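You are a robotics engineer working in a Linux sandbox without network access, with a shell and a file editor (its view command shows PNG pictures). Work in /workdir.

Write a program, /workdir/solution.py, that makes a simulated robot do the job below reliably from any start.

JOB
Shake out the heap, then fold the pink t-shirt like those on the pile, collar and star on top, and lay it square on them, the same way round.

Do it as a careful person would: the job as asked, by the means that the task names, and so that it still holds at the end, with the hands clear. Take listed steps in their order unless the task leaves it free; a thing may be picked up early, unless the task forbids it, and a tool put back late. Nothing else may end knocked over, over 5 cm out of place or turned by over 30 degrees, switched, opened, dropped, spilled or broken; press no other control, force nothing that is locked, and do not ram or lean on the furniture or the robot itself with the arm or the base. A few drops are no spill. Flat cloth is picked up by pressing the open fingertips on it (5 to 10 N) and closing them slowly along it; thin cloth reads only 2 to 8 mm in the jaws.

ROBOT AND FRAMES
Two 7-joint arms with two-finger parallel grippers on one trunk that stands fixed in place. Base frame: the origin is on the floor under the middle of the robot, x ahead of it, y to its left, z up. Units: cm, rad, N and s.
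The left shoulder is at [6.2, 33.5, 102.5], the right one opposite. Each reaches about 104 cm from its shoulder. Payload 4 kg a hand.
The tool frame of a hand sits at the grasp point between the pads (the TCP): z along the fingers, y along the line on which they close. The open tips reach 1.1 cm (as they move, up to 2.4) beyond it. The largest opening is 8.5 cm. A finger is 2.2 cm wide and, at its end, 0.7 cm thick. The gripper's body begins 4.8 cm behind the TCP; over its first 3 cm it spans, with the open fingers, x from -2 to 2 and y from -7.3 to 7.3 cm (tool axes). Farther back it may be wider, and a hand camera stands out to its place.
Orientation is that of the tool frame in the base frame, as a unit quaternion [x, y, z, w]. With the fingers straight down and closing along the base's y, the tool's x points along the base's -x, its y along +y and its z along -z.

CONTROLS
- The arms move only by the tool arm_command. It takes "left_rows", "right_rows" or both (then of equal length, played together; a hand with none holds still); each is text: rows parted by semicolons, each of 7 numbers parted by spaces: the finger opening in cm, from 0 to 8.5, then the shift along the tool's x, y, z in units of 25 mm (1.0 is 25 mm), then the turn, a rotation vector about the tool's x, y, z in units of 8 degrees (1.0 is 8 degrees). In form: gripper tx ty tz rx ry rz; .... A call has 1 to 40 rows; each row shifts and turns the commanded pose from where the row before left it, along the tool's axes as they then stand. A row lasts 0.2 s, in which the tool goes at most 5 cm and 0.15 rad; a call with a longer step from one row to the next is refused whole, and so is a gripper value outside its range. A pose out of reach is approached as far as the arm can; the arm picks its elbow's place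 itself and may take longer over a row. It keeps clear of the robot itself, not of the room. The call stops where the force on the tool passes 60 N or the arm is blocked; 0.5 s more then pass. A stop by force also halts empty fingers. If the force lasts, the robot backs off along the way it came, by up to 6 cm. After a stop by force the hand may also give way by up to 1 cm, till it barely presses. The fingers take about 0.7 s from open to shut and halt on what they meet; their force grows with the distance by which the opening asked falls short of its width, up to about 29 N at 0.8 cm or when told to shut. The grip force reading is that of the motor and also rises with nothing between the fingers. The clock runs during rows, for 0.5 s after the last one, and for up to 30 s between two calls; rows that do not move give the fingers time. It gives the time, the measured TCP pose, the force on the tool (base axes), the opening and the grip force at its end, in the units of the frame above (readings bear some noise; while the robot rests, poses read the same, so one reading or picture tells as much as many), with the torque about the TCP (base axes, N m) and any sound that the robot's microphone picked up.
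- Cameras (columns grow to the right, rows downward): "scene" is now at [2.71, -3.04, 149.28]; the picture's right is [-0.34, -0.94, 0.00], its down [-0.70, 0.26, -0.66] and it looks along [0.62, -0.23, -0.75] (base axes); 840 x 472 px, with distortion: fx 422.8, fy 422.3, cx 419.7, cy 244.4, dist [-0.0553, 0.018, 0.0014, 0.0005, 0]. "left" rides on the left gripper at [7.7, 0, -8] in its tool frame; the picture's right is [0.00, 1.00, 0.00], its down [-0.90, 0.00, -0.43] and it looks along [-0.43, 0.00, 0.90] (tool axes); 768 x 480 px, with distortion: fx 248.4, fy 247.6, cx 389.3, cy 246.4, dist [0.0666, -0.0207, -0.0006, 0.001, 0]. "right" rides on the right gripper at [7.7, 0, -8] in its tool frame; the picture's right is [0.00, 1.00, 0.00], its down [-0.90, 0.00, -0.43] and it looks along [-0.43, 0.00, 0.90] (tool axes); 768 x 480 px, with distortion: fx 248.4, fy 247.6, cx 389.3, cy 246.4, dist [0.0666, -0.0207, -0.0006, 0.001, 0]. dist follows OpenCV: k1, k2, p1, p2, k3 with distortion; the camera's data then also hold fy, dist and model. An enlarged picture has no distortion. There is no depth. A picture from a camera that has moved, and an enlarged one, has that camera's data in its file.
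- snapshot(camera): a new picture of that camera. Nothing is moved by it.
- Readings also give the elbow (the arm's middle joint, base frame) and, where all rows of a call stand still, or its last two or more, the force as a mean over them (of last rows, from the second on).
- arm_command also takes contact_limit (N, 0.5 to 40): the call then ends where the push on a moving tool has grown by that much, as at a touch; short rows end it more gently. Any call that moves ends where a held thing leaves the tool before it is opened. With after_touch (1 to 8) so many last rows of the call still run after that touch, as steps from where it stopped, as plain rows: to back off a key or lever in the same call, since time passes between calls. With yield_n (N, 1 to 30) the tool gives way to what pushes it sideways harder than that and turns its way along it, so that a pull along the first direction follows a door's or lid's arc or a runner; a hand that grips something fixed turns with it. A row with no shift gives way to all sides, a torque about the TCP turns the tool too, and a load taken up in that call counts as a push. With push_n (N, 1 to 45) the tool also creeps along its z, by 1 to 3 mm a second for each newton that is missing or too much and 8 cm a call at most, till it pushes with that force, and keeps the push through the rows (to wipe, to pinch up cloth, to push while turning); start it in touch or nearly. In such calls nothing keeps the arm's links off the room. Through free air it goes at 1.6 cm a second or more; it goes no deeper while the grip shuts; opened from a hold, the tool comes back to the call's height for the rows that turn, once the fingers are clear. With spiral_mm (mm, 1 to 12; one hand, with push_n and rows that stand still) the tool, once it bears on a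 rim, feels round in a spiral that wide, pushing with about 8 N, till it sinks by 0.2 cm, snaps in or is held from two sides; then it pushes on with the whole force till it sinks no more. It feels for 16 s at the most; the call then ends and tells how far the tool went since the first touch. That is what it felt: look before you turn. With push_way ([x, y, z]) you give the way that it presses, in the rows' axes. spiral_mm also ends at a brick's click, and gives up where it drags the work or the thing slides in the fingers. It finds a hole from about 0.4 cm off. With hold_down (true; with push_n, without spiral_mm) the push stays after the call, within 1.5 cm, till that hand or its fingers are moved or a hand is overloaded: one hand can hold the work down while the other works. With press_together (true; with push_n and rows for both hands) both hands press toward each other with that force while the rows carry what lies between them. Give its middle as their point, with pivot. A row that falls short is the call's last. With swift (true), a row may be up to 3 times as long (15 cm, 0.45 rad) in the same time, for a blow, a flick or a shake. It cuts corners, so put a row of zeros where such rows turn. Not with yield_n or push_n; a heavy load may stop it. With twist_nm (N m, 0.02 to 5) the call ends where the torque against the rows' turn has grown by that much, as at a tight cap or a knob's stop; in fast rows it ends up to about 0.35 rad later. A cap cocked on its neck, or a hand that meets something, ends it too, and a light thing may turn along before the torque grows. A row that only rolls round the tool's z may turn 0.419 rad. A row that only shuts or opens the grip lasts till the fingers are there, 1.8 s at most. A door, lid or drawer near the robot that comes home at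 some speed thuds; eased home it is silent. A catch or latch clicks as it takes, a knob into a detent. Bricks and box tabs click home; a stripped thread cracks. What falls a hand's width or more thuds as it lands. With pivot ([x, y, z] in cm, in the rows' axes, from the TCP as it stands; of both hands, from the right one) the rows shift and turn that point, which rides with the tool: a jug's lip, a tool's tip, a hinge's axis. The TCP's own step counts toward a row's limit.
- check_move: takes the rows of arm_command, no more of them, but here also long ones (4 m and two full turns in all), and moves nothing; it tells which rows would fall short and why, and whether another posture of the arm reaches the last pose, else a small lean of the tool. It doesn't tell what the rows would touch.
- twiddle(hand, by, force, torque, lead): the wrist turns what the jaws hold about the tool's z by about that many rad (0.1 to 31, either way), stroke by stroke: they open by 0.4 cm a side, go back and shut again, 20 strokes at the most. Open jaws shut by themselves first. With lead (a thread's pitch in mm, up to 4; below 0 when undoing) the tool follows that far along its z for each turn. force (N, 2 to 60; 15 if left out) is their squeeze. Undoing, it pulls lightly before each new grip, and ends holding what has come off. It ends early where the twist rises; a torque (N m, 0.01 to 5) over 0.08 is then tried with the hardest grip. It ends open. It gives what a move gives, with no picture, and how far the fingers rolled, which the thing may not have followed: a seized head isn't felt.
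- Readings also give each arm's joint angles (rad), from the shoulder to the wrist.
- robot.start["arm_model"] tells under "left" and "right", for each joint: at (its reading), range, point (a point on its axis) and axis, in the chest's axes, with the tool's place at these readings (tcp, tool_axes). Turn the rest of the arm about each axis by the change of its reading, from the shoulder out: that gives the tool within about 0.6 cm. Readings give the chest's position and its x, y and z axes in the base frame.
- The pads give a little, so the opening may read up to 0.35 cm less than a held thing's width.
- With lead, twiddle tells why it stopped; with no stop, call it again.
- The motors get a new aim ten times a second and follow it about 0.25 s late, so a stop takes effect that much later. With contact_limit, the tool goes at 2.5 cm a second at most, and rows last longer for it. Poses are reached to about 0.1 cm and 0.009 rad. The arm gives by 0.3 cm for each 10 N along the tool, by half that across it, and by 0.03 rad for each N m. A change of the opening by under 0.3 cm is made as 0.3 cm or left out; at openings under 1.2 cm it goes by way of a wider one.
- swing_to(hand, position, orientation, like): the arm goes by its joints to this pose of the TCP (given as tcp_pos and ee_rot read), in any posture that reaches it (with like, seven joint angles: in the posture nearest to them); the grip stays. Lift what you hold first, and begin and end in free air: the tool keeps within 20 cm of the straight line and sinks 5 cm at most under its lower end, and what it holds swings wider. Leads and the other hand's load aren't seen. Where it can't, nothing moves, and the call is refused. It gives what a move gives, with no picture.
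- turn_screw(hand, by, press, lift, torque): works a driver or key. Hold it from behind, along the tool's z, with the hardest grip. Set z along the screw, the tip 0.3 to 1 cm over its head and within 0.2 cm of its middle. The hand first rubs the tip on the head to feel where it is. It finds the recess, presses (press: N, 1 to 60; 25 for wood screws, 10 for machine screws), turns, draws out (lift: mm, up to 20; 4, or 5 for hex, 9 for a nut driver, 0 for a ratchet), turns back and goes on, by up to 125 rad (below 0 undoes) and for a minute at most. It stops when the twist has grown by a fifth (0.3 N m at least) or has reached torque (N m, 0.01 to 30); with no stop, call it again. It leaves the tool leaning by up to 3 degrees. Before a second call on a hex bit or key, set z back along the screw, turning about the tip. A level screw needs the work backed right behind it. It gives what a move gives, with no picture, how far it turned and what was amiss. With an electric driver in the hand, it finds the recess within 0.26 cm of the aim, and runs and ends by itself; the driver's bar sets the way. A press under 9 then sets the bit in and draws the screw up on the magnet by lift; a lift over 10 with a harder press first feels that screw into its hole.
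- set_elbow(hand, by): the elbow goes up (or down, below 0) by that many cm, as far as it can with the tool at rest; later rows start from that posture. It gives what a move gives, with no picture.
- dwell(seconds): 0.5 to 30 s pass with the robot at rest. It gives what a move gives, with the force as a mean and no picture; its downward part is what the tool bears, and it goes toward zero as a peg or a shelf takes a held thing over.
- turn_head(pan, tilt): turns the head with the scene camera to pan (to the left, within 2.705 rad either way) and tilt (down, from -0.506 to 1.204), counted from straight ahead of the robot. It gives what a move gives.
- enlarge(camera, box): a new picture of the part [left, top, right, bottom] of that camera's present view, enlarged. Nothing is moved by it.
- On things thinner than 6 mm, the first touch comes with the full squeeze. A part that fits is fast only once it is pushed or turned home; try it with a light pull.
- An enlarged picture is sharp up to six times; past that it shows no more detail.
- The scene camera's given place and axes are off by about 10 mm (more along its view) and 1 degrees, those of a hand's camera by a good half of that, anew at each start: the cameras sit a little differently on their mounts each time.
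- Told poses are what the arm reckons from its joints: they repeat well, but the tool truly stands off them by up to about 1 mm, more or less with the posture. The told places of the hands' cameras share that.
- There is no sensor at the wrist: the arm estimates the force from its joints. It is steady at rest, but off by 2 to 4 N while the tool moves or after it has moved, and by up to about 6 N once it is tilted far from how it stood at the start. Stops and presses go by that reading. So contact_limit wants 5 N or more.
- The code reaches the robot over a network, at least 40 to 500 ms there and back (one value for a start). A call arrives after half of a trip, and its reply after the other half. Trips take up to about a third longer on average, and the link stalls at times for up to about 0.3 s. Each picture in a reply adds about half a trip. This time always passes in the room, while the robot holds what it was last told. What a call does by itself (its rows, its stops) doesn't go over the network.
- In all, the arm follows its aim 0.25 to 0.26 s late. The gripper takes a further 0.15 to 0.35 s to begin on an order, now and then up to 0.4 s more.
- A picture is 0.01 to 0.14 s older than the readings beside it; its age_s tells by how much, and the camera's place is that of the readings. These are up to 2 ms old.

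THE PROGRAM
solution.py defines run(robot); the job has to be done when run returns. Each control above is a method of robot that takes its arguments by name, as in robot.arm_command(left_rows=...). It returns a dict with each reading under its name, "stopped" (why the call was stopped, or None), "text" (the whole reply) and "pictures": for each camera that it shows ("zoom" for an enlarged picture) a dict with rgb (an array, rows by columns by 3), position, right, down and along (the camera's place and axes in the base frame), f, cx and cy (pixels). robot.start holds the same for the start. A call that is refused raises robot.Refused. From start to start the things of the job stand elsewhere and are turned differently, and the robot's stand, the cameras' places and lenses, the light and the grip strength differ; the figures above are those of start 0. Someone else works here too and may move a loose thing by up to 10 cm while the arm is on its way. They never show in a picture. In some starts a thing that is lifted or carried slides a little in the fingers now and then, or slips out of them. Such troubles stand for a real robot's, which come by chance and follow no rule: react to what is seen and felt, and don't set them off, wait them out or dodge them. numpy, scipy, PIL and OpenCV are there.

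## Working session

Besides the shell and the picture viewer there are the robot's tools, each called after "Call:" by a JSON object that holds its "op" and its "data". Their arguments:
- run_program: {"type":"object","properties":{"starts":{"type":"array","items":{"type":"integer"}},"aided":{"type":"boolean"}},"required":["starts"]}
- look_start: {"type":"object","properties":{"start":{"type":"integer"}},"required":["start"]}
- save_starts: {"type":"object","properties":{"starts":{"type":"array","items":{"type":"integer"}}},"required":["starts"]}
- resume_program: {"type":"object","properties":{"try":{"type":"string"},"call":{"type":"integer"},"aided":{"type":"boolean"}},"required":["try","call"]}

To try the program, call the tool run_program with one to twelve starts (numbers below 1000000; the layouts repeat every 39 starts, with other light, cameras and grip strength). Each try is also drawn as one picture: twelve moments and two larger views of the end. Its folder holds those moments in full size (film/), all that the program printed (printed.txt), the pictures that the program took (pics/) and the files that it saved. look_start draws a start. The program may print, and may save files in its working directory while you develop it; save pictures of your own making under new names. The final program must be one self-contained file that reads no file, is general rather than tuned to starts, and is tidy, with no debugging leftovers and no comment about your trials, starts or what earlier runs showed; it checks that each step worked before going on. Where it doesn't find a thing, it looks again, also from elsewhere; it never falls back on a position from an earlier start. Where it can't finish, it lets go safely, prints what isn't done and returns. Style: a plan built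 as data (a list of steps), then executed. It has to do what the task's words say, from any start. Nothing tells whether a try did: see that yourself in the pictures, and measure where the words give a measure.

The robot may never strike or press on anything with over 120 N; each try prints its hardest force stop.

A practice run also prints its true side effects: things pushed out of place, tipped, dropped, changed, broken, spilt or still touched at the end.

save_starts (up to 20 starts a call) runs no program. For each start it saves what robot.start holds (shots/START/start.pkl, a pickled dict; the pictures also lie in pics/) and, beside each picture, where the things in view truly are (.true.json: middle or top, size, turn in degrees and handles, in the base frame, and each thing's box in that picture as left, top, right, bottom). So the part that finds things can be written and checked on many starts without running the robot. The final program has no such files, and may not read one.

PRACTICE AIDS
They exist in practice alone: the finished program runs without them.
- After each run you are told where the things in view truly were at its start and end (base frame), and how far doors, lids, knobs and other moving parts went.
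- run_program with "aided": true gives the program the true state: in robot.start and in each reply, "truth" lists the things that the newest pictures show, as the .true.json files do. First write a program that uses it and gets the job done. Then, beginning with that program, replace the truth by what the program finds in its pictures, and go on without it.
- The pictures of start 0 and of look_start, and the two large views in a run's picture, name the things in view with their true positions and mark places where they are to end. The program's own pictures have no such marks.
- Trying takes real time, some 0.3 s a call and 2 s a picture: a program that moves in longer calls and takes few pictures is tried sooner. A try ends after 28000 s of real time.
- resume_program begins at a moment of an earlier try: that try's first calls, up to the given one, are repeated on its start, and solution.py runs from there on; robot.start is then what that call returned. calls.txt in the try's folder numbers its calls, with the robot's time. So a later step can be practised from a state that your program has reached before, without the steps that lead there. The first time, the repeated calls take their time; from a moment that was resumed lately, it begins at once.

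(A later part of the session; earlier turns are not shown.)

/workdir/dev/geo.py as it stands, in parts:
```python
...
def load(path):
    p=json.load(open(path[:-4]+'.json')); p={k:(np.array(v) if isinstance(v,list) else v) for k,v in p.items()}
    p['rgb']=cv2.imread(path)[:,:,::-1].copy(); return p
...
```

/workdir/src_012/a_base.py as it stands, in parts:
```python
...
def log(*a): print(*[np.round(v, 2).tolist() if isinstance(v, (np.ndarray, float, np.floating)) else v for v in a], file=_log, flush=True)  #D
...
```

View /workdir/view/story12.png

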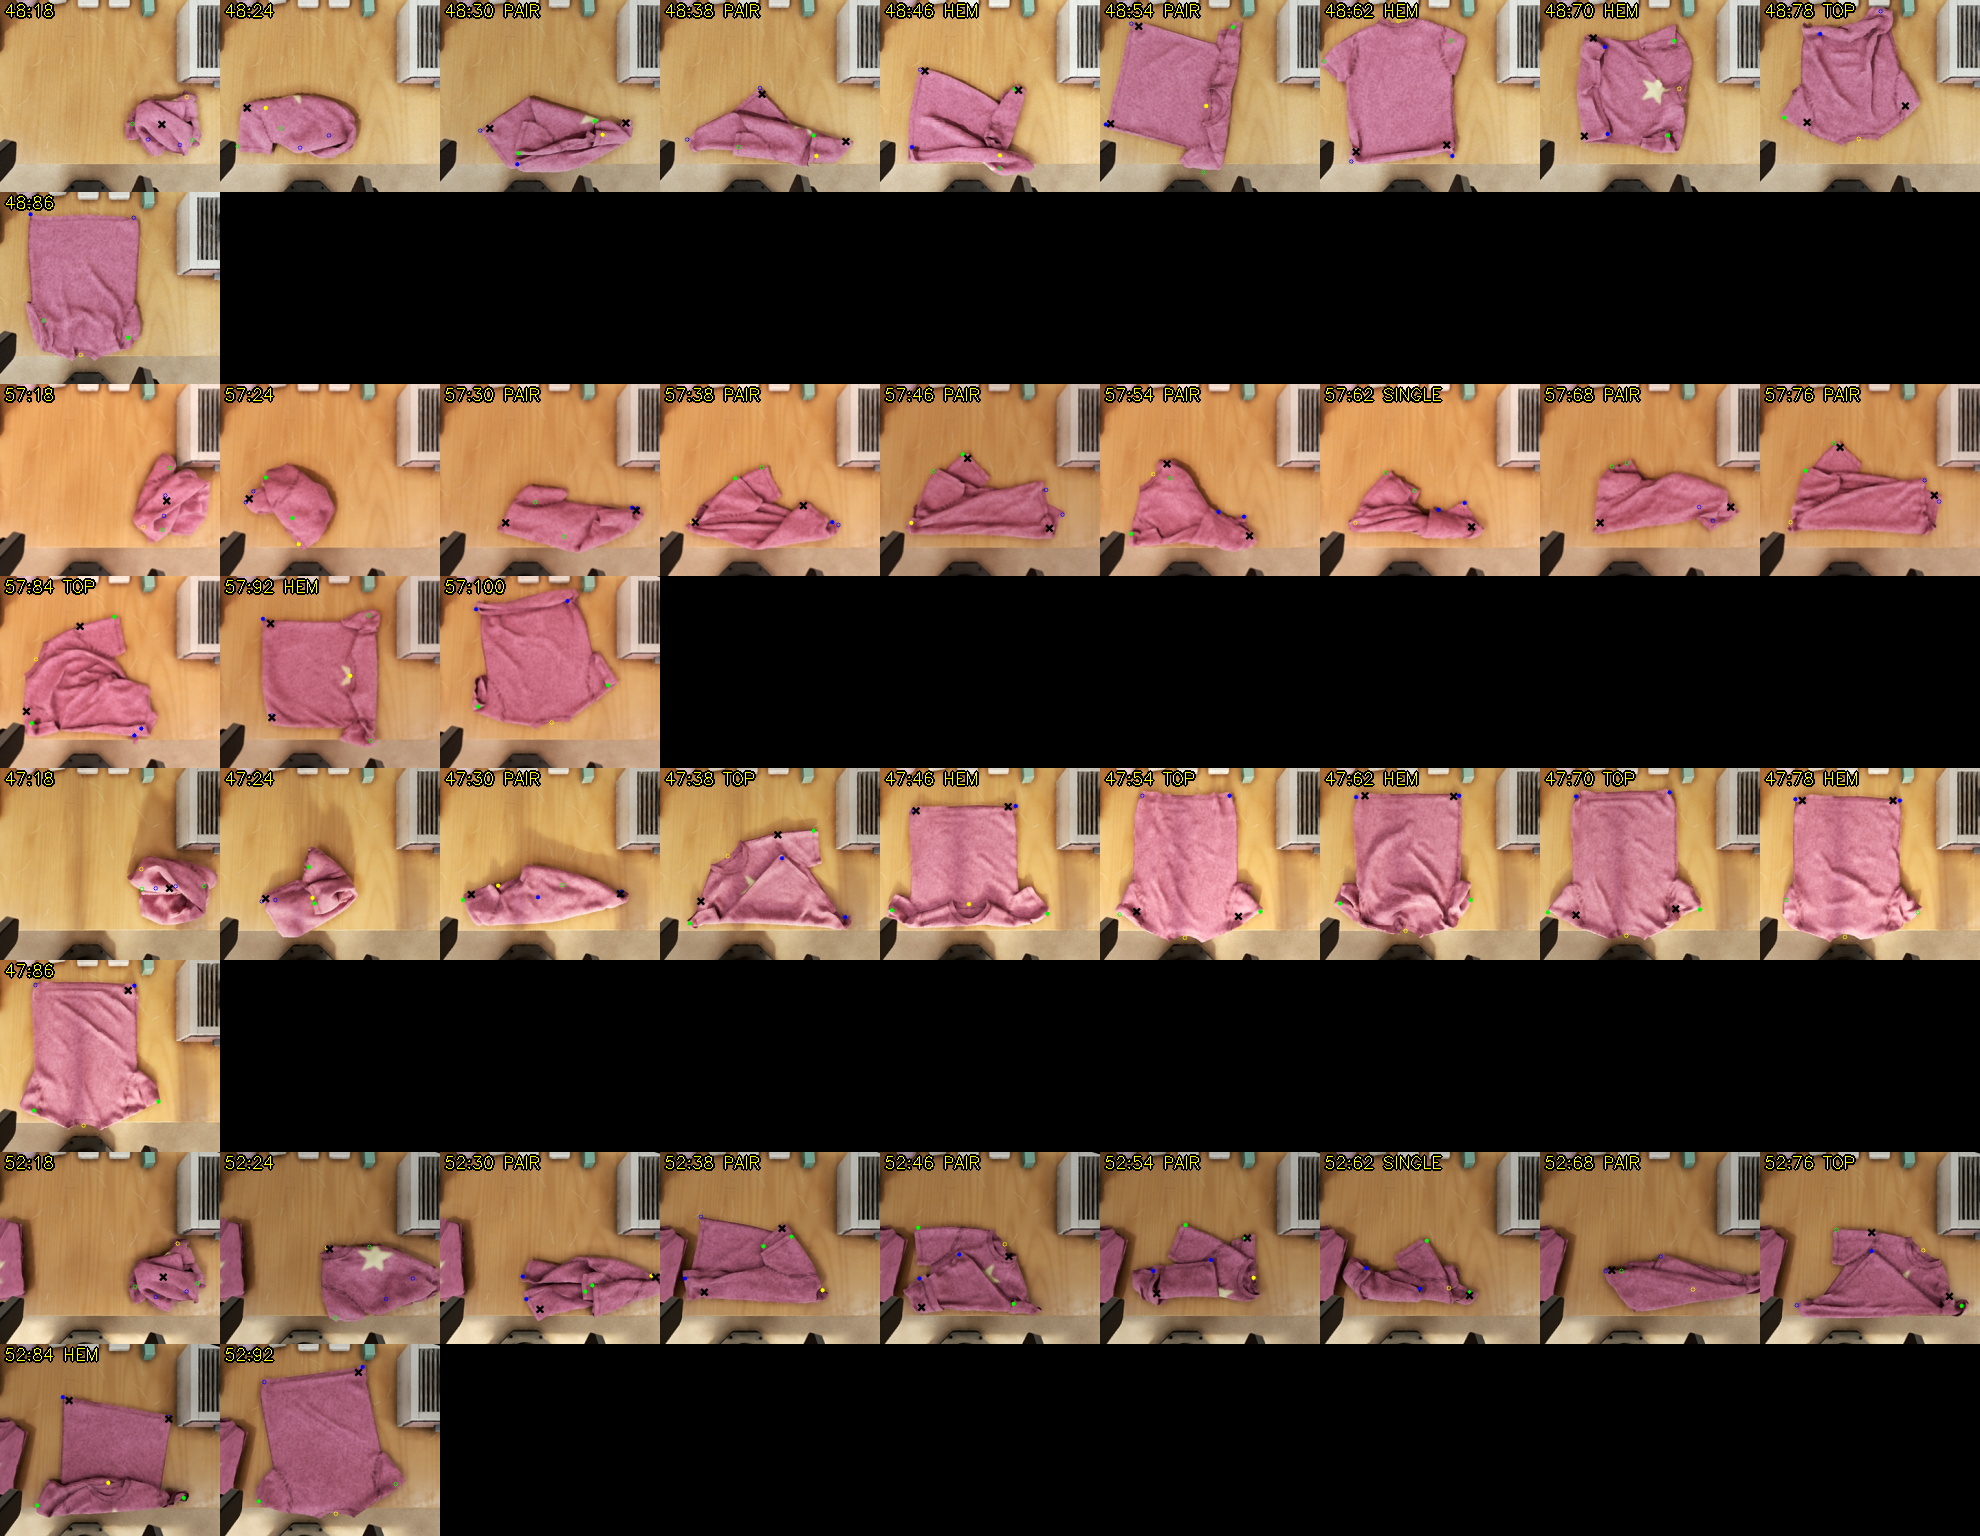

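```bash
cd /workdir; python - <<'E'
import glob,re
for run in sorted(glob.glob('runs/01[0-2]_start*')):
    L=open(run+'/log.txt').read().splitlines()
    s='';t=None
    for i,l in enumerate(L):
        w=l.split(' ')[0]
        if w in('HEM','TOP','PAIR','SINGLE'): s+={'HEM':'H','TOP':'T','PAIR':'p','SINGLE':'1'}[w]
        if w=='HANG' and 'True' in l and s and s[-1] in 'HT': s+='*'
        if w=='TROUBLE': s+='!'
        if l.startswith('STEP turn') and t is None: t=l.split()[-1]; s+='|'
    print(run[5:],s,t)
E
grep -h "^FLAT" runs/012_*/log.txt runs/010_*/log.txt | awk '{ if ($2<1.6) print }' | cut -c1-150 | awk '$0 !~ /off \[-[1-4][0-9]/'
```

```text
010_start35 pppH*HTH| 220.3
010_start36 pTHT| 150.2
010_start37 pT*H| 124.9
010_start38 pppT*H| 180.6
010_start39 pppH|! 140.3
010_start40 pT*HT|! 169.2
010_start41 pT*H| 125.3
010_start42 pppTHT| 203.3
010_start43 pTpT*|! 174.4
010_start44 ppH*HT| 171.4
010_start45 pH*HT*|! 161.2
010_start46 ppTHTH| 190.1
011_start22  None
012_start47 pT*HTHTH|! 207.4
012_start48 ppHpH*HT None
012_start49 ppT*H| 145.7
012_start50 pppp1p!!!!!!!!!!!!!!!!!!!! None
012_start51 ppT*H| 159.1
012_start52 pppp1pT*H|! 218.4
012_start53 pH*HT| 159.2
012_start54 pH*HT*HTH|!! 208.8
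012_start55 pH*HTH|! 175.0
012_start56 pH*HT*| 155.6
012_start57 pppp1ppTH None
012_start58 ppppHT|!! 180.2
FLAT? 0.23 neck 2.2 off [-5.33, 1.1] 12.81 long 36.22 top -1.26 sleeves -17.67 28.06 narrowest 0.0
FLAT? 1.06 neck 0.7 off [-1.95, -0.37] -0.13 long 43.01 top 0.5 sleeves -21.46 20.54 narrowest 27.6
FLAT? 0.29 neck 0.96 off [-1.82, -0.57] -1.65 long 41.69 top 0.18 sleeves -18.68 20.17 narrowest 30.0
FLAT? 0.58 neck 0.33 off [-1.16, 0.85] 1.44 long 43.21 top 0.28 sleeves -21.29 22.26 narrowest 28.4
FLAT? 0.3 neck 1.92 off [-2.59, -0.56] -0.81 long 42.01 top -0.17 sleeves -21.39 18.36 narrowest 30.1
FLAT? 0.38 neck 0.25 off [-0.79, 0.22] -0.37 long 42.88 top 0.25 sleeves -21.44 18.55 narrowest 29.8
FLAT? 0.74 neck 0.84 off [-1.14, 0.6] 0.91 long 42.16 top 0.04 sleeves -15.84 17.08 narrowest 30.8
FLAT? 0.44 neck 1.78 off [-3.59, 0.16] 0.86 long 39.82 top -0.85 sleeves -21.47 20.08 narrowest 0.0
FLAT? 0.24 neck 0.72 off [-0.95, 0.26] -0.18 long 43.4 top 0.63 sleeves -23.62 19.13 narrowest 30.3
FLAT? 0.77 neck 0.4 off [-5.09, -2.83] -5.94 long 39.12 top -0.25 sleeves -16.82 22.14 narrowest 0.0
FLAT? 0.33 neck 0.27 off [-0.95, -0.02] -0.05 long 43.35 top 0.07 sleeves -20.58 21.68 narrowest 30.9
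FLAT? 0.45 neck 0.66 off [-0.68, 0.6] 1.3 long 43.06 top -0.03 sleeves -21.36 22.13 narrowest 31.2
FLAT? 0.52 neck 0.28 off [-0.48, 0.75] 1.58 long 36.52 top 0.13 sleeves -21.74 19.04 narrowest 0.0
FLAT? 0.38 neck 0.48 off [-1.37, 0.18] 1.28 long 43.46 top 0.51 sleeves -20.78 18.88 narrowest 31.1
FLAT? 0.89 neck 1.87 off [-6.94, -1.73] 8.17 long 36.43 top -1.49 sleeves -14.82 30.02 narrowest 0.0
FLAT? 0.53 neck 0.24 off [-0.14, -1.07] 4.21 long 39.96 top 0.29 sleeves -19.13 25.39 narrowest 0.0
FLAT? 0.64 neck 0.93 off [-1.03, -0.35] 14.01 long 42.85 top 0.08 sleeves -15.22 27.77 narrowest 24.6
FLAT? 0.68 neck 1.53 off [-1.48, -0.16] -2.72 long 43.33 top 0.05 sleeves -20.09 21.93 narrowest 31.6
FLAT? 0.67 neck 1.14 off [-3.34, 1.2] 11.88 long 42.05 top 0.44 sleeves -15.1 24.92 narrowest 20.9
FLAT? 0.58 neck 0.94 off [-0.96, 1.38] 2.15 long 43.32 top -0.14 sleeves -23.22 21.21 narrowest 31.5
FLAT? 0.65 neck 2.13 off [-4.29, 0.11] 0.87 long 30.78 top -3.39 sleeves -20.69 22.66 narrowest 0.0
FLAT? 0.28 neck 0.25 off [-0.57, -0.56] 6.75 long 38.37 top 0.18 sleeves -18.12 24.72 narrowest 0.0
FLAT? 0.64 neck 1.32 off [-1.72, -0.21] 1.51 long 42.38 top 0.09 sleeves -16.83 20.69 narrowest 31.5
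FLAT? 0.61 neck 0.75 off [-1.32, -0.94] -0.17 long 42.98 top -0.36 sleeves -17.68 21.08 narrowest 31.9
FLAT? 0.4 neck 0.27 off [-0.65, -0.21] 2.08 long 41.42 top 0.18 sleeves -19.55 21.98 narrowest 21.2
FLAT? 0.47 neck 0.65 off [-1.79, -0.95] -0.66 long 42.89 top 0.56 sleeves -19.13 23.42 narrowest 31.4
FLAT? 0.69 neck 0.52 off [-0.24, -0.03] 10.87 long 38.46 top 0.42 sleeves -21.36 21.4 narrowest 0.0
FLAT? 0.78 neck 0.63 off [0.42, -1.04] 1.56 long 40.02 top -0.02 sleeves -18.88 17.19 narrowest 0.0
FLAT? 0.8 neck 0.65 off [-1.83, 0.78] 1.22 long 43.14 top 0.66 sleeves -18.54 18.73 narrowest 31.8
FLAT? 1.26 neck 0.96 off [0.97, 1.42] 8.84 long 38.67 top 0.32 sleeves -16.86 25.31 narrowest 0.0
FLAT? 0.6 neck 0.57 off [-2.07, 1.11] 2.7 long 41.83 top -0.29 sleeves -18.77 17.87 narrowest 30.5
FLAT? 0.52 neck 0.43 off [-1.1, 0.4] 0.47 long 43.33 top 0.17 sleeves -21.15 23.08 narrowest 30.9
FLAT? 0.49 neck 0.78 off [0.56, 0.24] 5.38 long 40.02 top 0.28 sleeves -23.39 20.31 narrowest 0.0
FLAT? 0.7 neck 0.55 off [-1.5, 0.88] 2.48 long 43.5 top 0.29 sleeves -20.13 19.44 narrowest 31.6
FLAT? 0.67 neck 1.66 off [-6.29, 1.03] 14.5 long 36.75 top -0.16 sleeves -14.81 27.16 narrowest 0.0
FLAT? 0.4 neck 0.62 off [-0.68, 0.19] 0.16 long 44.01 top 0.5 sleeves -20.09 23.16 narrowest 30.1
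FLAT? 0.38 neck 1.7 off [-2.18, 2.89] 6.01 long 42.02 top -0.39 sleeves -20.25 16.74 narrowest 31.2
FLAT? 0.46 neck 0.75 off [-1.15, 0.58] 0.49 long 43.03 top 0.28 sleeves -21.57 19.89 narrowest 31.2
FLAT? 0.37 neck 1.59 off [-0.2, 2.79] 16.68 long 38.64 top -0.37 sleeves -16.22 22.87 narrowest 0.0
FLAT? 0.5 neck 15.0 off [-9.75, -5.53] -2.09 long 43.5 top 14.96 sleeves -21.02 25.15 narrowest 30.5
FLAT? 0.46 neck 0.22 off [-1.68, -0.15] -1.57 long 43.31 top 0.39 sleeves -22.3 21.96 narrowest 31.4
FLAT? 0.68 neck 1.85 off [-4.36, -4.15] 6.68 long 37.12 top 0.22 sleeves -14.74 28.98 narrowest 0.0
FLAT? 0.59 neck 0.8 off [-1.58, -0.66] -1.1 long 43.49 top 0.52 sleeves -19.9 19.85 narrowest 28.8
FLAT? 0.42 neck 0.42 off [-1.23, -0.93] -1.13 long 43.27 top 0.44 sleeves -19.66 20.1 narrowest 31.1
FLAT? 0.32 neck 2.09 off [-6.46, 1.91] 12.86 long 36.18 top -0.51 sleeves -17.59 25.88 narrowest 0.0
FLAT? 0.23 neck 0.69 off [-0.98, -0.94] -1.95 long 43.02 top 0.74 sleeves -20.55 20.2 narrowest 30.1
FLAT? 0.19 neck 0.21 off [0.06, 0.17] 1.79 long 40.02 top 0.32 sleeves -23.52 22.02 narrowest 0.0
FLAT? 0.48 neck 0.66 off [-1.69, 0.96] 1.81 long 43.27 top 0.32 sleeves -20.14 19.66 narrowest 31.2
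FLAT? 0.49 neck 0.78 off [-2.33, -1.13] 0.51 long 42.35 top 0.92 sleeves -19.88 18.93 narrowest 31.3
FLAT? 0.49 neck 0.73 off [-2.28, -1.04] 1.46 long 42.45 top 0.88 sleeves -19.5 19.62 narrowest 30.5
FLAT? 1.44 neck 0.26 off [2.03, 1.58] -4.11 long 36.76 top -0.18 sleeves -20.98 17.23 narrowest 0.0
FLAT? 0.63 neck 0.49 off [-2.32, 0.6] 0.57 long 42.69 top 0.51 sleeves -20.3 18.44 narrowest 30.9
FLAT? 0.38 neck 0.3 off [-0.32, 0.17] 0.15 long 39.99 top 0.39 sleeves -21.46 18.76 narrowest 0.0
FLAT? 0.98 neck 1.17 off [-0.79, -1.08] -1.58 long 43.59 top 0.43 sleeves -18.55 18.13 narrowest 32.6
FLAT? 0.82 neck 1.08 off [-0.59, 0.09] 0.39 long 43.86 top 0.28 sleeves -18.7 18.19 narrowest 32.1
FLAT? 0.28 neck 0.42 off [0.05, 0.21] 7.24 long 39.1 top 0.39 sleeves -15.7 20.86 narrowest 0.0
FLAT? 0.41 neck 0.67 off [-2.07, -0.48] -0.45 long 42.92 top 0.57 sleeves -16.74 19.28 narrowest 30.6
FLAT? 0.69 neck 0.36 off [0.05, -0.75] 0.62 long 43.18 top -0.02 sleeves -19.09 23.9 narrowest 30.9
```

```bash
cd /workdir; for s in 49 51 53 55; do echo == $s; grep "^  T" runs/012_start$s/log.txt | tail -1 | cut -c1-500; grep "^NEAT\|^BUNDLE\|^pile\|^EDGES\|^FLAP" runs/012_start$s/log.txt | cut -c1-200; done; cat runs/012_start49/printed.txt | tail -5; python - <<'E'
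import json
d=json.load(open('/workdir/shots/10/pics/000_scene.true.json'))
for t in (d if isinstance(d,list) else d.get('things',d)):
    if 'shirt' in t['name']: print(t)
E
```

```text
== 49
  T 120 scene [[73.3, 43.1, 82.5], [72.2, 30.5, 82.6], [69.3, 43.5, 83.5], [72.0, 37.3, 82.5]] [78.2, 37.9, 81.2] 0.3 84.6 {'corners': [[57.6, 28.2, 82.5], [78.4, 30.6, 82.1], [78.0, 47.8, 82.0], [56.6, 47.4, 83.5]]}
pile [66.31, 37.98] 2.81 21.9 18.3 80.53 star [-2.4, 0.11] 41.75
EDGES left [8.2, 10.6, 10.2, 9.4, 6.8, 6.8, 7.0, 7.0, 7.0, 7.2, 7.2, 7.0] 43.3 [0.9, 1.2]
EDGES right [8.1, 13.2, 14.6, 12.5, 6.8, 6.8, 6.7, 6.7, 6.8, 6.6, 6.5, 6.4] 43.3 [0.9, 1.2]
EDGES left [8.0, 10.6, 10.2, 9.2, 6.8, 6.8, 7.0, 7.0, 7.2, 7.4, 7.4, 7.2] 43.8 [1.7, 1.3]
EDGES right [4.9, 8.3, 11.0, 13.4, 10.2, 2.1, 1.0, 0.3, -0.2, -1.0, -1.5, -2.3] 43.8 [1.7, 1.3]
EDGES left [8.0, 10.6, 10.2, 9.2, 6.8, 6.8, 7.0, 7.0, 7.2, 7.4, 7.4, 7.2] 43.8 [1.7, 1.3]
EDGES right [4.9, 8.3, 11.0, 13.4, 10.2, 2.1, 1.0, 0.3, -0.2, -1.0, -1.5, -2.3] 43.8 [1.7, 1.3]
EDGES left [4.4, 7.9, 9.1, 8.2, 6.4, 3.2, 1.9, 0.6, 0.1, -0.1, -0.9, -0.8] 43.8 [1.7, 1.7]
EDGES right [4.9, 8.3, 11.2, 13.4, 9.8, 2.1, 1.0, 0.5, -0.2, -1.0, -1.5, -2.3] 43.8 [1.7, 1.7]
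EDGES left [4.4, 7.9, 9.1, 8.2, 6.4, 3.2, 1.9, 0.6, 0.1, -0.1, -0.9, -0.8] 43.8 [1.7, 1.7]
EDGES right [4.9, 8.3, 11.2, 13.4, 9.8, 2.1, 1.0, 0.5, -0.2, -1.0, -1.5, -2.3] 43.8 [1.7, 1.7]
FLAP right -3.4 1.25
FLAP right -5.52 0.2
EDGES left [4.2, 7.9, 9.1, 8.0, 6.4, 3.2, 1.9, 0.6, 0.1, -0.1, -0.9, -0.8] 43.8 [1.4, 1.7]
EDGES right [-1.2, -0.7, -0.2, 0.1, 0.3, 0.5, 0.6, 0.5, 0.0, -0.8, -1.5, -2.2] 43.8 [1.4, 1.7]
EDGES left [4.2, 7.9, 9.1, 8.0, 6.4, 3.2, 1.9, 0.6, 0.1, -0.1, -0.9, -0.8] 43.8 [1.4, 1.7]
EDGES right [-1.2, -0.7, -0.2, 0.1, 0.3, 0.5, 0.6, 0.5, 0.0, -0.8, -1.5, -2.2] 43.8 [1.4, 1.7]
FLAP left 1.1 0.75
FLAP left -0.17 0.25
EDGES left [0.3, 0.3, 0.3, 0.2, 0.8, 1.2, 0.9, 0.6, 0.2, -0.1, -0.5, -0.8] 43.8 [1.2, 1.7]
EDGES right [-1.2, -0.7, -0.2, 0.1, 0.3, 0.3, 0.6, 0.5, -0.2, -0.8, -1.5, -2.3] 43.8 [1.2, 1.7]
BUNDLE [22.52, 0.04] -0.15 18.8 -1.6 0.95 43.1
BUNDLE [12.69, -0.35] -1.26 -2.2 0.0 0.97 22.6
pile [66.44, 37.93] 2.85 21.6 18.4 80.42 star [-2.75, 0.15] 41.69
pile [67.25, 38.61] 1.96 21.6 19.0 84.29 star [0.4, -0.59] 38.69
NEAT? rise 3.87 edges 1.11 size 0.0 0.6 sticks 0.74 star [3.98, -0.1] centre [0.84, 0.65] turn -0.89
== 51
  T 122 scene [[74.0, 36.7, 81.8], [74.2, 26.2, 82.8], [70.4, 30.4, 83.8], [70.4, 27.4, 82.0]] [76.9, 27.8, 81.3] 0.27 85.0 {'corners': [[57.3, 18.3, 83.5], [76.9, 20.6, 81.5], [76.7, 36.8, 82.2], [55.9, 36.2, 82.6]]}
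pile [66.52, 28.55] 7.33 21.7 18.4 80.61 star [-2.47, -0.01] 40.69
EDGES left [7.4, 13.1, 11.3, 9.4, 7.0, 7.0, 6.9, 6.9, 7.0, 7.1, 7.0, 7.0] 43.2 [0.8, 0.6]
EDGES right [8.4, 11.8, 10.8, 9.6, 7.3, 7.1, 7.2, 7.0, 7.0, 7.0, 6.8, 6.9] 43.2 [0.8, 0.6]
EDGES left [6.9, 13.1, 11.3, 9.3, 6.7, 7.0, 6.9, 6.9, 6.8, 6.8, 6.8, 6.7] 43.7 [1.3, 0.6]
EDGES right [4.3, 7.3, 9.8, 7.2, 4.4, 1.1, -0.1, -0.7, -1.0, -1.7, -2.2, -2.6] 43.7 [1.3, 0.6]
EDGES left [6.9, 13.1, 11.3, 9.3, 6.7, 7.0, 6.9, 6.9, 6.8, 6.8, 6.8, 6.7] 43.7 [1.3, 0.6]
EDGES right [4.3, 7.3, 9.8, 7.2, 4.4, 1.1, -0.1, -0.7, -1.0, -1.7, -2.2, -2.6] 43.7 [1.3, 0.6]
EDGES left [4.7, 7.1, 10.9, 9.0, 5.5, 2.0, 0.9, 0.4, 0.1, -0.4, -0.7, -1.0] 43.7 [1.3, 1.4]
EDGES right [4.1, 7.3, 9.8, 7.2, 4.4, 1.3, -0.1, -0.5, -1.0, -1.7, -2.2, -2.6] 43.7 [1.3, 1.4]
EDGES left [4.7, 7.1, 10.9, 9.0, 5.5, 2.0, 0.9, 0.4, 0.1, -0.4, -0.7, -1.0] 43.7 [1.3, 1.4]
EDGES right [4.1, 7.3, 9.8, 7.2, 4.4, 1.3, -0.1, -0.5, -1.0, -1.7, -2.2, -2.6] 43.7 [1.3, 1.4]
FLAP right 0.2 1.05
FLAP right -1.58 1.05
FLAP right -3.37 0.3
EDGES left [4.5, 7.1, 10.9, 9.0, 5.5, 2.0, 0.9, 0.4, 0.1, -0.4, -0.7, -1.1] 43.7 [1.3, 1.4]
EDGES right [-0.8, -0.2, 0.3, 0.3, 0.6, 0.4, -0.1, -0.5, -1.0, -1.5, -2.0, -2.6] 43.7 [1.3, 1.4]
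EDGES left [4.5, 7.1, 10.9, 9.0, 5.5, 2.0, 0.9, 0.4, 0.1, -0.4, -0.7, -1.1] 43.7 [1.3, 1.4]
EDGES right [-0.8, -0.2, 0.3, 0.3, 0.6, 0.4, -0.1, -0.5, -1.0, -1.5, -2.0, -2.6] 43.7 [1.3, 1.4]
FLAP left -1.3 1.15
FLAP left -3.25 0.3
EDGES left [-0.1, 0.1, 0.6, 0.5, 0.7, 1.0, 0.9, 0.6, 0.3, -0.2, -0.5, -1.0] 43.7 [1.0, 1.1]
EDGES right [-0.8, -0.2, -0.0, 0.3, 0.4, 0.4, -0.1, -0.5, -1.0, -1.5, -2.2, -2.6] 43.7 [1.0, 1.1]
BUNDLE [22.37, 0.37] 1.06 19.1 -1.6 0.94 42.7
BUNDLE [12.04, 0.11] 0.69 -1.9 -0.1 0.97 21.9
pile [66.63, 28.65] 8.02 21.5 18.3 80.69 star [-2.74, 0.15] 41.25
pile [66.49, 28.59] 3.92 21.1 18.2 84.14 star [-1.13, -0.93] 38.81
NEAT? rise 3.45 edges 1.02 size -0.4 -0.1 sticks 0.39 star [1.4, -1.04] centre [-0.14, -0.03] turn -4.1
== 53
  T 120 scene [[73.4, 38.7, 81.8], [72.7, 29.5, 82.7], [68.7, 27.8, 82.3], [72.7, 35.1, 82.8]] [78.5, 32.0, 81.3] 0.3 84.7 {'corners': [[58.1, 21.4, 83.1], [78.6, 24.7, 81.0], [76.9, 41.9, 81.6], [56.0, 40.9, 82.2]]}
pile [66.57, 31.79] 3.27 21.9 18.4 80.89 star [-2.46, 0.06] 40.25
EDGES left [8.3, 10.3, 9.7, 8.9, 7.3, 7.2, 7.2, 7.4, 7.3, 7.2, 6.9, 6.6] 43.3 [0.8, 1.0]
EDGES right [9.0, 11.3, 11.9, 12.0, 7.3, 7.1, 7.2, 7.0, 7.1, 6.9, 7.0, 7.0] 43.3 [0.8, 1.0]
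EDGES left [8.3, 10.3, 9.7, 8.9, 7.3, 7.2, 7.2, 7.4, 7.0, 7.2, 7.1, 6.6] 43.3 [0.9, 1.0]
EDGES right [6.2, 8.6, 9.4, 8.7, 8.0, 1.4, 0.7, 0.5, 0.1, -0.4, -0.8, -1.0] 43.3 [0.9, 1.0]
EDGES left [8.3, 10.3, 9.7, 8.9, 7.3, 7.2, 7.2, 7.4, 7.0, 7.2, 7.1, 6.6] 43.3 [0.9, 1.0]
EDGES right [6.2, 8.6, 9.4, 8.7, 8.0, 1.4, 0.7, 0.5, 0.1, -0.4, -0.8, -1.0] 43.3 [0.9, 1.0]
EDGES left [3.2, 8.1, 10.0, 8.8, 7.3, 4.8, 3.7, 1.6, 0.3, -0.5, -0.9, -1.2] 43.3 [1.1, 2.0]
EDGES right [6.0, 8.6, 9.4, 8.7, 8.0, 1.4, 0.7, 0.5, 0.1, -0.4, -0.8, -1.2] 43.3 [1.1, 2.0]
EDGES left [3.2, 8.1, 10.0, 8.8, 7.3, 4.8, 3.7, 1.6, 0.3, -0.5, -0.9, -1.2] 43.3 [1.1, 2.0]
EDGES right [6.0, 8.6, 9.4, 8.7, 8.0, 1.4, 0.7, 0.5, 0.1, -0.4, -0.8, -1.2] 43.3 [1.1, 2.0]
FLAP right 0.8 0.55
FLAP right -0.13 0.35
EDGES left [3.2, 8.1, 10.0, 8.8, 7.6, 5.0, 3.7, 1.6, 0.3, -0.5, -0.6, -1.2] 43.3 [0.9, 2.0]
EDGES right [-0.2, 0.3, 0.7, 0.7, 1.0, 0.9, 0.7, 0.5, 0.3, -0.4, -0.8, -1.2] 43.3 [0.9, 2.0]
EDGES left [3.2, 8.1, 10.0, 8.8, 7.6, 5.0, 3.7, 1.6, 0.3, -0.5, -0.6, -1.2] 43.3 [0.9, 2.0]
EDGES right [-0.2, 0.3, 0.7, 0.7, 1.0, 0.9, 0.7, 0.5, 0.3, -0.4, -0.8, -1.2] 43.3 [0.9, 2.0]
FLAP left 0.3 0.95
FLAP left -1.31 0.3
EDGES left [0.1, -0.0, 0.4, 0.6, 0.8, 1.0, 1.2, 1.1, 0.3, -0.3, -0.6, -1.2] 43.3 [0.6, 1.5]
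EDGES right [-0.0, 0.3, 0.7, 0.7, 1.0, 1.1, 0.7, 0.5, 0.3, -0.2, -0.8, -1.2] 43.3 [0.6, 1.5]
BUNDLE [22.13, -0.03] -0.13 18.7 -0.6 0.94 42.3
BUNDLE [12.23, 0.16] -0.07 -1.3 -0.3 0.97 22.6
pile [66.56, 31.86] 3.71 21.6 18.4 80.7 star [-2.69, 0.18] 40.0
pile [66.96, 31.96] 4.85 22.0 19.2 84.52 star [-0.96, -0.4] 37.19
NEAT? rise 3.82 edges 0.79 size 0.4 0.8 sticks 0.29 star [2.14, -0.54] centre [0.4, 0.07] turn 1.14
== 55
  T 134 scene [[72.7, 29.2, 81.8], [69.5, 20.5, 82.0], [70.8, 20.1, 82.9], [70.2, 24.1, 82.2]] [75.7, 21.3, 81.3] 0.31 84.6 {'corners': [[71.8, 11.3, 80.7], [77.6, 29.4, 82.1], [58.7, 36.9, 82.3], [52.5, 18.7, 82.9]]}
pile [64.92, 22.59] -0.37 21.7 18.7 80.89 star [-2.38, -0.24] 38.25
EDGES left [9.8, 12.2, 10.8, 10.6, 7.5, 7.4, 7.5, 7.3, 7.4, 7.3, 7.3, 7.3] 42.8 [0.1, 1.5]
EDGES right [8.5, 8.6, 8.1, 7.7, 6.7, 6.6, 6.7, 7.0, 6.8, 7.0, 7.0, 7.3] 42.8 [0.1, 1.5]
EDGES left [9.5, 12.2, 10.8, 10.5, 7.3, 7.4, 7.3, 7.3, 7.1, 7.2, 7.0, 6.9] 43.4 [0.5, 1.3]
EDGES right [5.8, 7.6, 5.8, 4.0, 2.1, 0.3, 0.0, -0.4, -0.7, -1.0, -1.6, -1.7] 43.4 [0.5, 1.3]
EDGES left [9.5, 12.2, 10.8, 10.5, 7.3, 7.4, 7.3, 7.3, 7.1, 7.2, 7.0, 6.9] 43.4 [0.5, 1.3]
EDGES right [5.8, 7.6, 5.8, 4.0, 2.1, 0.3, 0.0, -0.4, -0.7, -1.0, -1.6, -1.7] 43.4 [0.5, 1.3]
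EDGES left [9.5, 12.3, 10.8, 10.5, 7.3, 7.4, 7.5, 7.7, 7.5, 7.5, 7.3, 6.6] 43.2 [0.6, 1.3]
EDGES right [5.5, 7.6, 6.0, 4.1, 2.4, 0.6, 0.2, -0.4, -0.7, -1.3, -1.6, -2.1] 43.2 [0.6, 1.3]
EDGES left [9.5, 12.3, 10.8, 10.5, 7.3, 7.4, 7.5, 7.7, 7.5, 7.5, 7.3, 6.6] 43.2 [0.6, 1.3]
EDGES right [5.5, 7.6, 6.0, 4.1, 2.4, 0.6, 0.2, -0.4, -0.7, -1.3, -1.6, -2.1] 43.2 [0.6, 1.3]
EDGES left [8.0, 11.0, 10.8, 8.4, 5.6, 4.0, 3.5, 2.8, 2.4, 1.8, 0.7, 0.2] 43.1 [0.6, 1.4]
EDGES right [5.5, 7.6, 6.0, 4.2, 2.4, 0.5, 0.3, -0.4, -0.7, -1.3, -1.7, -2.2] 43.1 [0.6, 1.4]
EDGES left [8.0, 11.0, 10.8, 8.4, 5.6, 4.0, 3.5, 2.8, 2.4, 1.8, 0.7, 0.2] 43.1 [0.6, 1.4]
EDGES right [5.5, 7.6, 6.0, 4.2, 2.4, 0.5, 0.3, -0.4, -0.7, -1.3, -1.7, -2.2] 43.1 [0.6, 1.4]
FLAP right 2.4 0.65
FLAP right 1.3 0.15
EDGES left [8.0, 11.2, 10.8, 8.4, 5.6, 4.0, 3.5, 2.8, 2.4, 1.8, 0.7, 0.2] 43.1 [0.2, 1.5]
EDGES right [-0.3, -0.2, 0.1, 0.2, 0.3, 0.3, 0.3, -0.4, -0.7, -1.1, -1.7, -2.2] 43.1 [0.2, 1.5]
EDGES left [8.0, 11.2, 10.8, 8.4, 5.6, 4.0, 3.5, 2.8, 2.4, 1.8, 0.7, 0.2] 43.1 [0.2, 1.5]
EDGES right [-0.3, -0.2, 0.1, 0.2, 0.3, 0.3, 0.3, -0.4, -0.7, -1.1, -1.7, -2.2] 43.1 [0.2, 1.5]
FLAP left -1.6 0.75
FLAP left -2.87 0.3
EDGES left [0.2, 0.3, 0.4, 0.5, 0.8, 0.9, 0.9, 0.9, 1.1, 1.2, 0.7, 0.2] 43.1 [0.2, 1.9]
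EDGES right [-0.3, -0.2, 0.1, 0.2, 0.3, 0.3, 0.3, -0.4, -0.7, -1.3, -1.7, -2.2] 43.1 [0.2, 1.9]
BUNDLE [22.18, 0.59] 0.63 18.5 -1.0 0.95 42.4
BUNDLE [12.01, 0.54] -3.13 -1.7 0.7 0.96 22.2
pile [64.76, 24.97] -17.77 22.0 20.4 80.91 star [-3.03, -0.99] 38.06
pile [64.67, 24.45] -17.47 22.1 19.9 84.28 star [-0.76, -0.34] 38.06
NEAT? rise 3.37 edges 0.83 size 0.1 -0.5 sticks 0.28 star [2.34, 0.12] centre [0.07, -0.52] turn 0.3
{'name': 'pink t-shirt', 'centre': [63.0, -24.8, 79.7], 'corners': [[67.8, -36.0, 77.7], [72.8, -24.9, 80.7], [63.5, -11.1, 77.3], [52.3, -29.5, 77.8]], 'top_z': 84.6, 'own_corners': [[62.7, -23.8, 77.1], [61.4, -29.5, 77.1], [60.4, -33.4, 77.2], [65.2, -15.9, 77.1]], 'lies_open': 0.24, 'neck': [54.9, -31.9, 77.3], 'box': [375, 213, 487, 281]}
{'name': 'folded pink t-shirt', 'centre': [66.9, 37.9, 80.1], 'size': [18.9, 22.9, 2.1], 'yaw': -87.0, 'tilt': 0, 'foot_top_z': [79.1, 81.2], 'box': [99, 264, 195, 363]}
```

```bash
cd /workdir; grep "^SURVEY" runs/009_*/log.txt runs/01*/log.txt | sed 's/[][,]//g' | awk '{print $3, $4, $1}' | sort -n | grep -v start50 | head -12; grep "^SURVEY" runs/009_*/log.txt runs/01*/log.txt | sed 's/[][,]//g' | awk '{print $4, $3, $1}' | sort -n | grep -v start50 | head -5; sed -n 50,58p runs/012_start50/calls.txt | cut -c1-150; cat dev/fake2.py; cat dev/t7.py; cat dev/t4.py
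```

```text
44.75 -18.75 runs/010_start45/log.txt:SURVEY
44.75 -26.25 runs/010_start35/log.txt:SURVEY
45.75 -20.25 runs/012_start54/log.txt:SURVEY
46.0 -18.75 runs/010_start38/log.txt:SURVEY
46.25 -14.25 runs/010_start37/log.txt:SURVEY
46.25 -22.5 runs/009_start28/log.txt:SURVEY
46.25 -28.5 runs/012_start54/log.txt:SURVEY
46.5 -13.0 runs/010_start39/log.txt:SURVEY
46.75 -13.5 runs/010_start36/log.txt:SURVEY
46.75 -15.5 runs/010_start42/log.txt:SURVEY
46.75 -18.5 runs/012_start54/log.txt:SURVEY
46.75 -18.75 runs/012_start54/log.txt:SURVEY
-45.0 49.75 runs/012_start54/log.txt:SURVEY
-44.75 51.75 runs/012_start52/log.txt:SURVEY
-44.25 51.25 runs/012_start55/log.txt:SURVEY
-43.0 49.0 runs/012_start52/log.txt:SURVEY
-43.0 49.75 runs/012_start51/log.txt:SURVEY
50 127.3 s arm_command
51 130.1 s arm_command
52 130.3 s snapshot
53 137.7 s arm_command
54 137.9 s snapshot
55 138.2 s snapshot
56 143.5 s arm_command
57 146.4 s arm_command
58 150.3 s arm_command
"""Kinematic stand-in with persistent commanded pose; pictures come from an earlier run, outlines from a list."""
import pickle, copy, sys, numpy as np, cv2
from scipy.spatial.transform import Rotation as Rot
import kin, data
sys.path.insert(0,'/workdir')
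import solution as S
from fake import segd
class Fake:
    class Refused(Exception): pass
    def __init__(s,n=0):
        s.start=pickle.load(open(f'/workdir/shots/{n}/start.pkl','rb')); s.r=copy.deepcopy(s.start); s.r.pop('pictures'); s.t=0
        s.q={h:np.array(s.start[h+'_joint angles']) for h in S.HANDS}
        s.cmd={h:(np.array(s.r[h+'_tcp_pos']),Rot.from_quat(s.r[h+'_ee_rot'])) for h in S.HANDS}; s.tag=''; s.boxes=[S.EXTRACTOR,S.MIRROR,S.SUNDRIES]
    def out(s): s.r['time_s']=round(s.t,1); return dict(s.r,text='',stopped=None,pictures={c:s.start['pictures'][c] for c in ('left','right','scene')})
    def caps(s,h):
        p,R,P,_=kin.fk(h,s.q[h]); z=R[:,2]; x=R[:,0]; y=R[:,1]
        return [(P[1],P[3],5.5),(P[3],P[5],5),(P[5],p-z*12,4.7),(p-z*6-y*4,p-z*6+y*4,2.4),(p-z*9.5+x*7.7-y*3,p-z*9.5+x*7.7+y*3,2.3),(p-z*5,p+z*1.2,1.2)]
    def arm_command(s,swift=False,**k):
        H=[h for h in S.HANDS if h+'_rows' in k]
        rows={h:[list(map(float,x.split())) for x in k[h+'_rows'].split(';')] for h in H}
        n=len(rows[H[0]]); assert n<=40 and all(len(r)==n for r in rows.values()); worst=(0,); gap=(99,); q5=(9,); room=(99,); q7=(0,); jump=(0,)
        for i in range(n):
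            for h in H:
                r=rows[h][i]; p,R=s.cmd[h]; f=3 if swift else 1
                assert 0<=r[0]<=8.5 and np.linalg.norm(r[1:4])*2.5<=5*f+1e-3 and np.radians(np.linalg.norm(r[4:])*8)<=.15*f+1e-4,r
                p=p+R.apply(np.array(r[1:4])*2.5); R=R*Rot.from_rotvec(np.radians(np.array(r[4:])*8)); s.cmd[h]=(p,R)
                q0=s.q[h]; q1=q0.copy(); q1[4]*=0.6; s.q[h],e=kin.ik(h,q1,p,R,20); info=(h,i,p.round().tolist(),s.q[h].round(2).tolist())
                worst=max(worst,(round(e,1),*info)); q5=min(q5,(round(s.q[h][5],2),*info)); q7=max(q7,(round(abs(s.q[h][6]),2),*info)); jump=max(jump,(round(abs(s.q[h]-q0).max(),2),*info))
                t=np.linspace(0,1,6)[:,None]
                room=min(room,(round(min(S.gap_to_boxes((a+(b-a)*t,r),s.boxes) for a,b,r in s.caps(h)),1),*info))
                s.r[h+'_tcp_pos']=p.round(2).tolist(); s.r[h+'_ee_rot']=list(R.as_quat()); s.r[h+'_finger_gap']=max(r[0],.3); s.r[h+'_joint angles']=s.q[h].round(3).tolist()
            gap=min(gap,(round(min(segd(a,b,c,d)-r1-r2 for a,b,r1 in s.caps('left') for c,d,r2 in s.caps('right')),1),i,*[s.cmd[h][0].round().tolist() for h in S.HANDS]))
        for bad,name,v in ((worst[0]>.3,'IK',worst),(q5[0]<.25,'wrist',q5),(gap[0]<3.5,'gap',gap),(room[0]<1,'room',room),(q7[0]>2.85,'q7',q7),(jump[0]>.9,'jump',jump)):
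            if bad: print('   !!!',s.tag,name,*v)
        s.t+=.7+.2*n; return s.out()
    def swing_to(s,hand,position,orientation,like):
        R=Rot.from_quat(orientation); s.q[hand],e=kin.ik(hand,like,position,R,100); s.cmd[hand]=(np.array(position),R); s.t+=3
        s.r[hand+'_tcp_pos']=position; s.r[hand+'_ee_rot']=orientation; s.r[hand+'_joint angles']=s.q[hand].round(3).tolist()
        if 'v' in sys.argv: print(hand,s.q[hand].round(2),e)
        return s.out()
    def __getattr__(s,n): return lambda **k: s.out()
def outline(poly,frame):
    c=np.int32((frame.place(poly)-S.GRID[0,0])/S.CELL*16)[:,::-1]
    return S.Outline(cv2.fillPoly(np.zeros(S.GRID.shape[:2],np.uint8),[np.ascontiguousarray(c)],1,shift=4)>0)
def body(l,r,hem=44.5):
    half={'full':[(1.4,2),(0,5.2),(4.6,13.6),(11.5,24.7),(19.8,19),(18.6,15.5),(hem,15.5)],'tuck':[(1.4,2),(0,5.2),(4.6,13.6),(8.7,20.5),(18.6,15.5),(hem,15.5)],'in':[(1.4,2),(0,5.2),(2.3,9.3),(22,9.3),(hem,9.3 if hem<30 else np.mean(list(S.VAR['creases'].values()))+.7)]}
    return np.array(half[l]+[(d,-v) for d,v in half[r][::-1]])
def job(py,yaw=0,px=66.5,n=0):
    R=Fake(n); J=S.Job(R); J.pile=P=S.Pile(S.Frame(np.array([px,py]),yaw),21.9,18.6,81.0,np.array([px,py]),np.array([[px,py]])); J.now=None
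    S.find_shirt=lambda *a,**k:J.now; S.find_pile=lambda *a:P; S.mount_error=lambda p:np.zeros(6); S.pile_top=lambda a,b:81.; S.stacked_neatly=lambda a,b:True
    J.star=False; S.hanging=lambda p,t:(J.length,J.star); J.length=40
    J.now=outline(body('tuck','tuck'),S.Frame(np.array([47,-5]),0)); J.look_round(); c=S.pile_corners(P); R.boxes=R.boxes+[(np.r_[c.min(0)+1,77],np.r_[c.max(0)-1,81])]; return R,J
from fake2 import *
import data2, random
E=data2.surveys('/workdir/runs/006_start14')+data2.surveys('/workdir/runs/006_start18'); Sv=[data2.pic(e) for e in E]
er=np.array([-0.4,0.2,0.05,0.1,0.04,-1.35]); ld=lambda n:S.remounted(data2.load(f'/workdir/runs/008_start14/pics/{n}_left.png'),er)
good=[ld(n) for n in ('094','102','122','139')]
class F(Fake):
    def snapshot(s,camera):
        r=s.out()
        if camera=='left': r['pictures']['left']=s.pics.pop(0) if s.pics else random.choice(Sv+good*3)
        return r
    def arm_command(s,**k):
        held=[h for h in S.HANDS if s.r[h+'_finger_gap']==.3]
        if held and random.random()<.1:
            for a in list(k):
                if 'rows' in a: n=k[a].count(';')+1
            n=random.randint(1,n); k={a:(';'.join(v.split(';')[:n]) if 'rows' in a else v) for a,v in k.items()}
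            r=Fake.arm_command(s,**k); h=random.choice(held)
            if s.r[h+'_finger_gap']==.3: s.r[h+'_finger_gap']=0.
            return dict(s.out(),stopped='slip')
        return Fake.arm_command(s,**k)
S.mount_error=lambda p:np.zeros(6); S.TIME_ALLOWED=500
S.log=lambda *a: print(*a) if a[0] in('TROUBLE','STEP','TROUBLE back to spreading from') else None
for i in range(int(sys.argv[1]),int(sys.argv[2])):
    random.seed(i); R=F(14); R.pics=[ld(n) for n in ('076','081','084','087','091')]+Sv[:1]; S.run(R); print('end',R.t)
from fake2 import *
if 'v' not in sys.argv: S.log=lambda *a:None
for py,yaw,px,n in ((22.5,0,65.5,22),(39,-8,68,0),(39,11,68,13),(25,-11,68,39),(23.4,5,66,24),(26,7,67,24),(28,0,66,24)):
  for sl in ('full',):
    print('==',py,yaw,sl); R,J=job(py,yaw,px,n); F=S.Frame(J.lane.place((S.HEM_X-44.5,0)),J.lane.angle); J.holds=['hem']
    R.tag='forwards'; J.lay_forwards(27)
    J.now=outline(body(sl,sl),F); assert J.lies_flat(); T=[R.t]; J.flap_edge=lambda h:9.9
    R.tag='corners'; J.fold_corner('right',1,.9); J.fold_corner('left',-9,1.5); T.append(R.t)
    R.tag='right'; J.fold_side('right',1.4); T.append(R.t); J.now=outline(body(sl,'in'),F)
    R.tag='left'; J.fold_side('left',2.2); T.append(R.t); J.now=outline(body('in','in'),F)
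    R.tag='hem'; J.fold_hem(); T.append(R.t); J.now=outline(body('in','in',22.5),F)
    R.tag='stack'; J.stack(); J.clear_hands(); T.append(R.t); print('   times',np.diff(T).round(), F.origin.round(1), round(F.angle,1))
```

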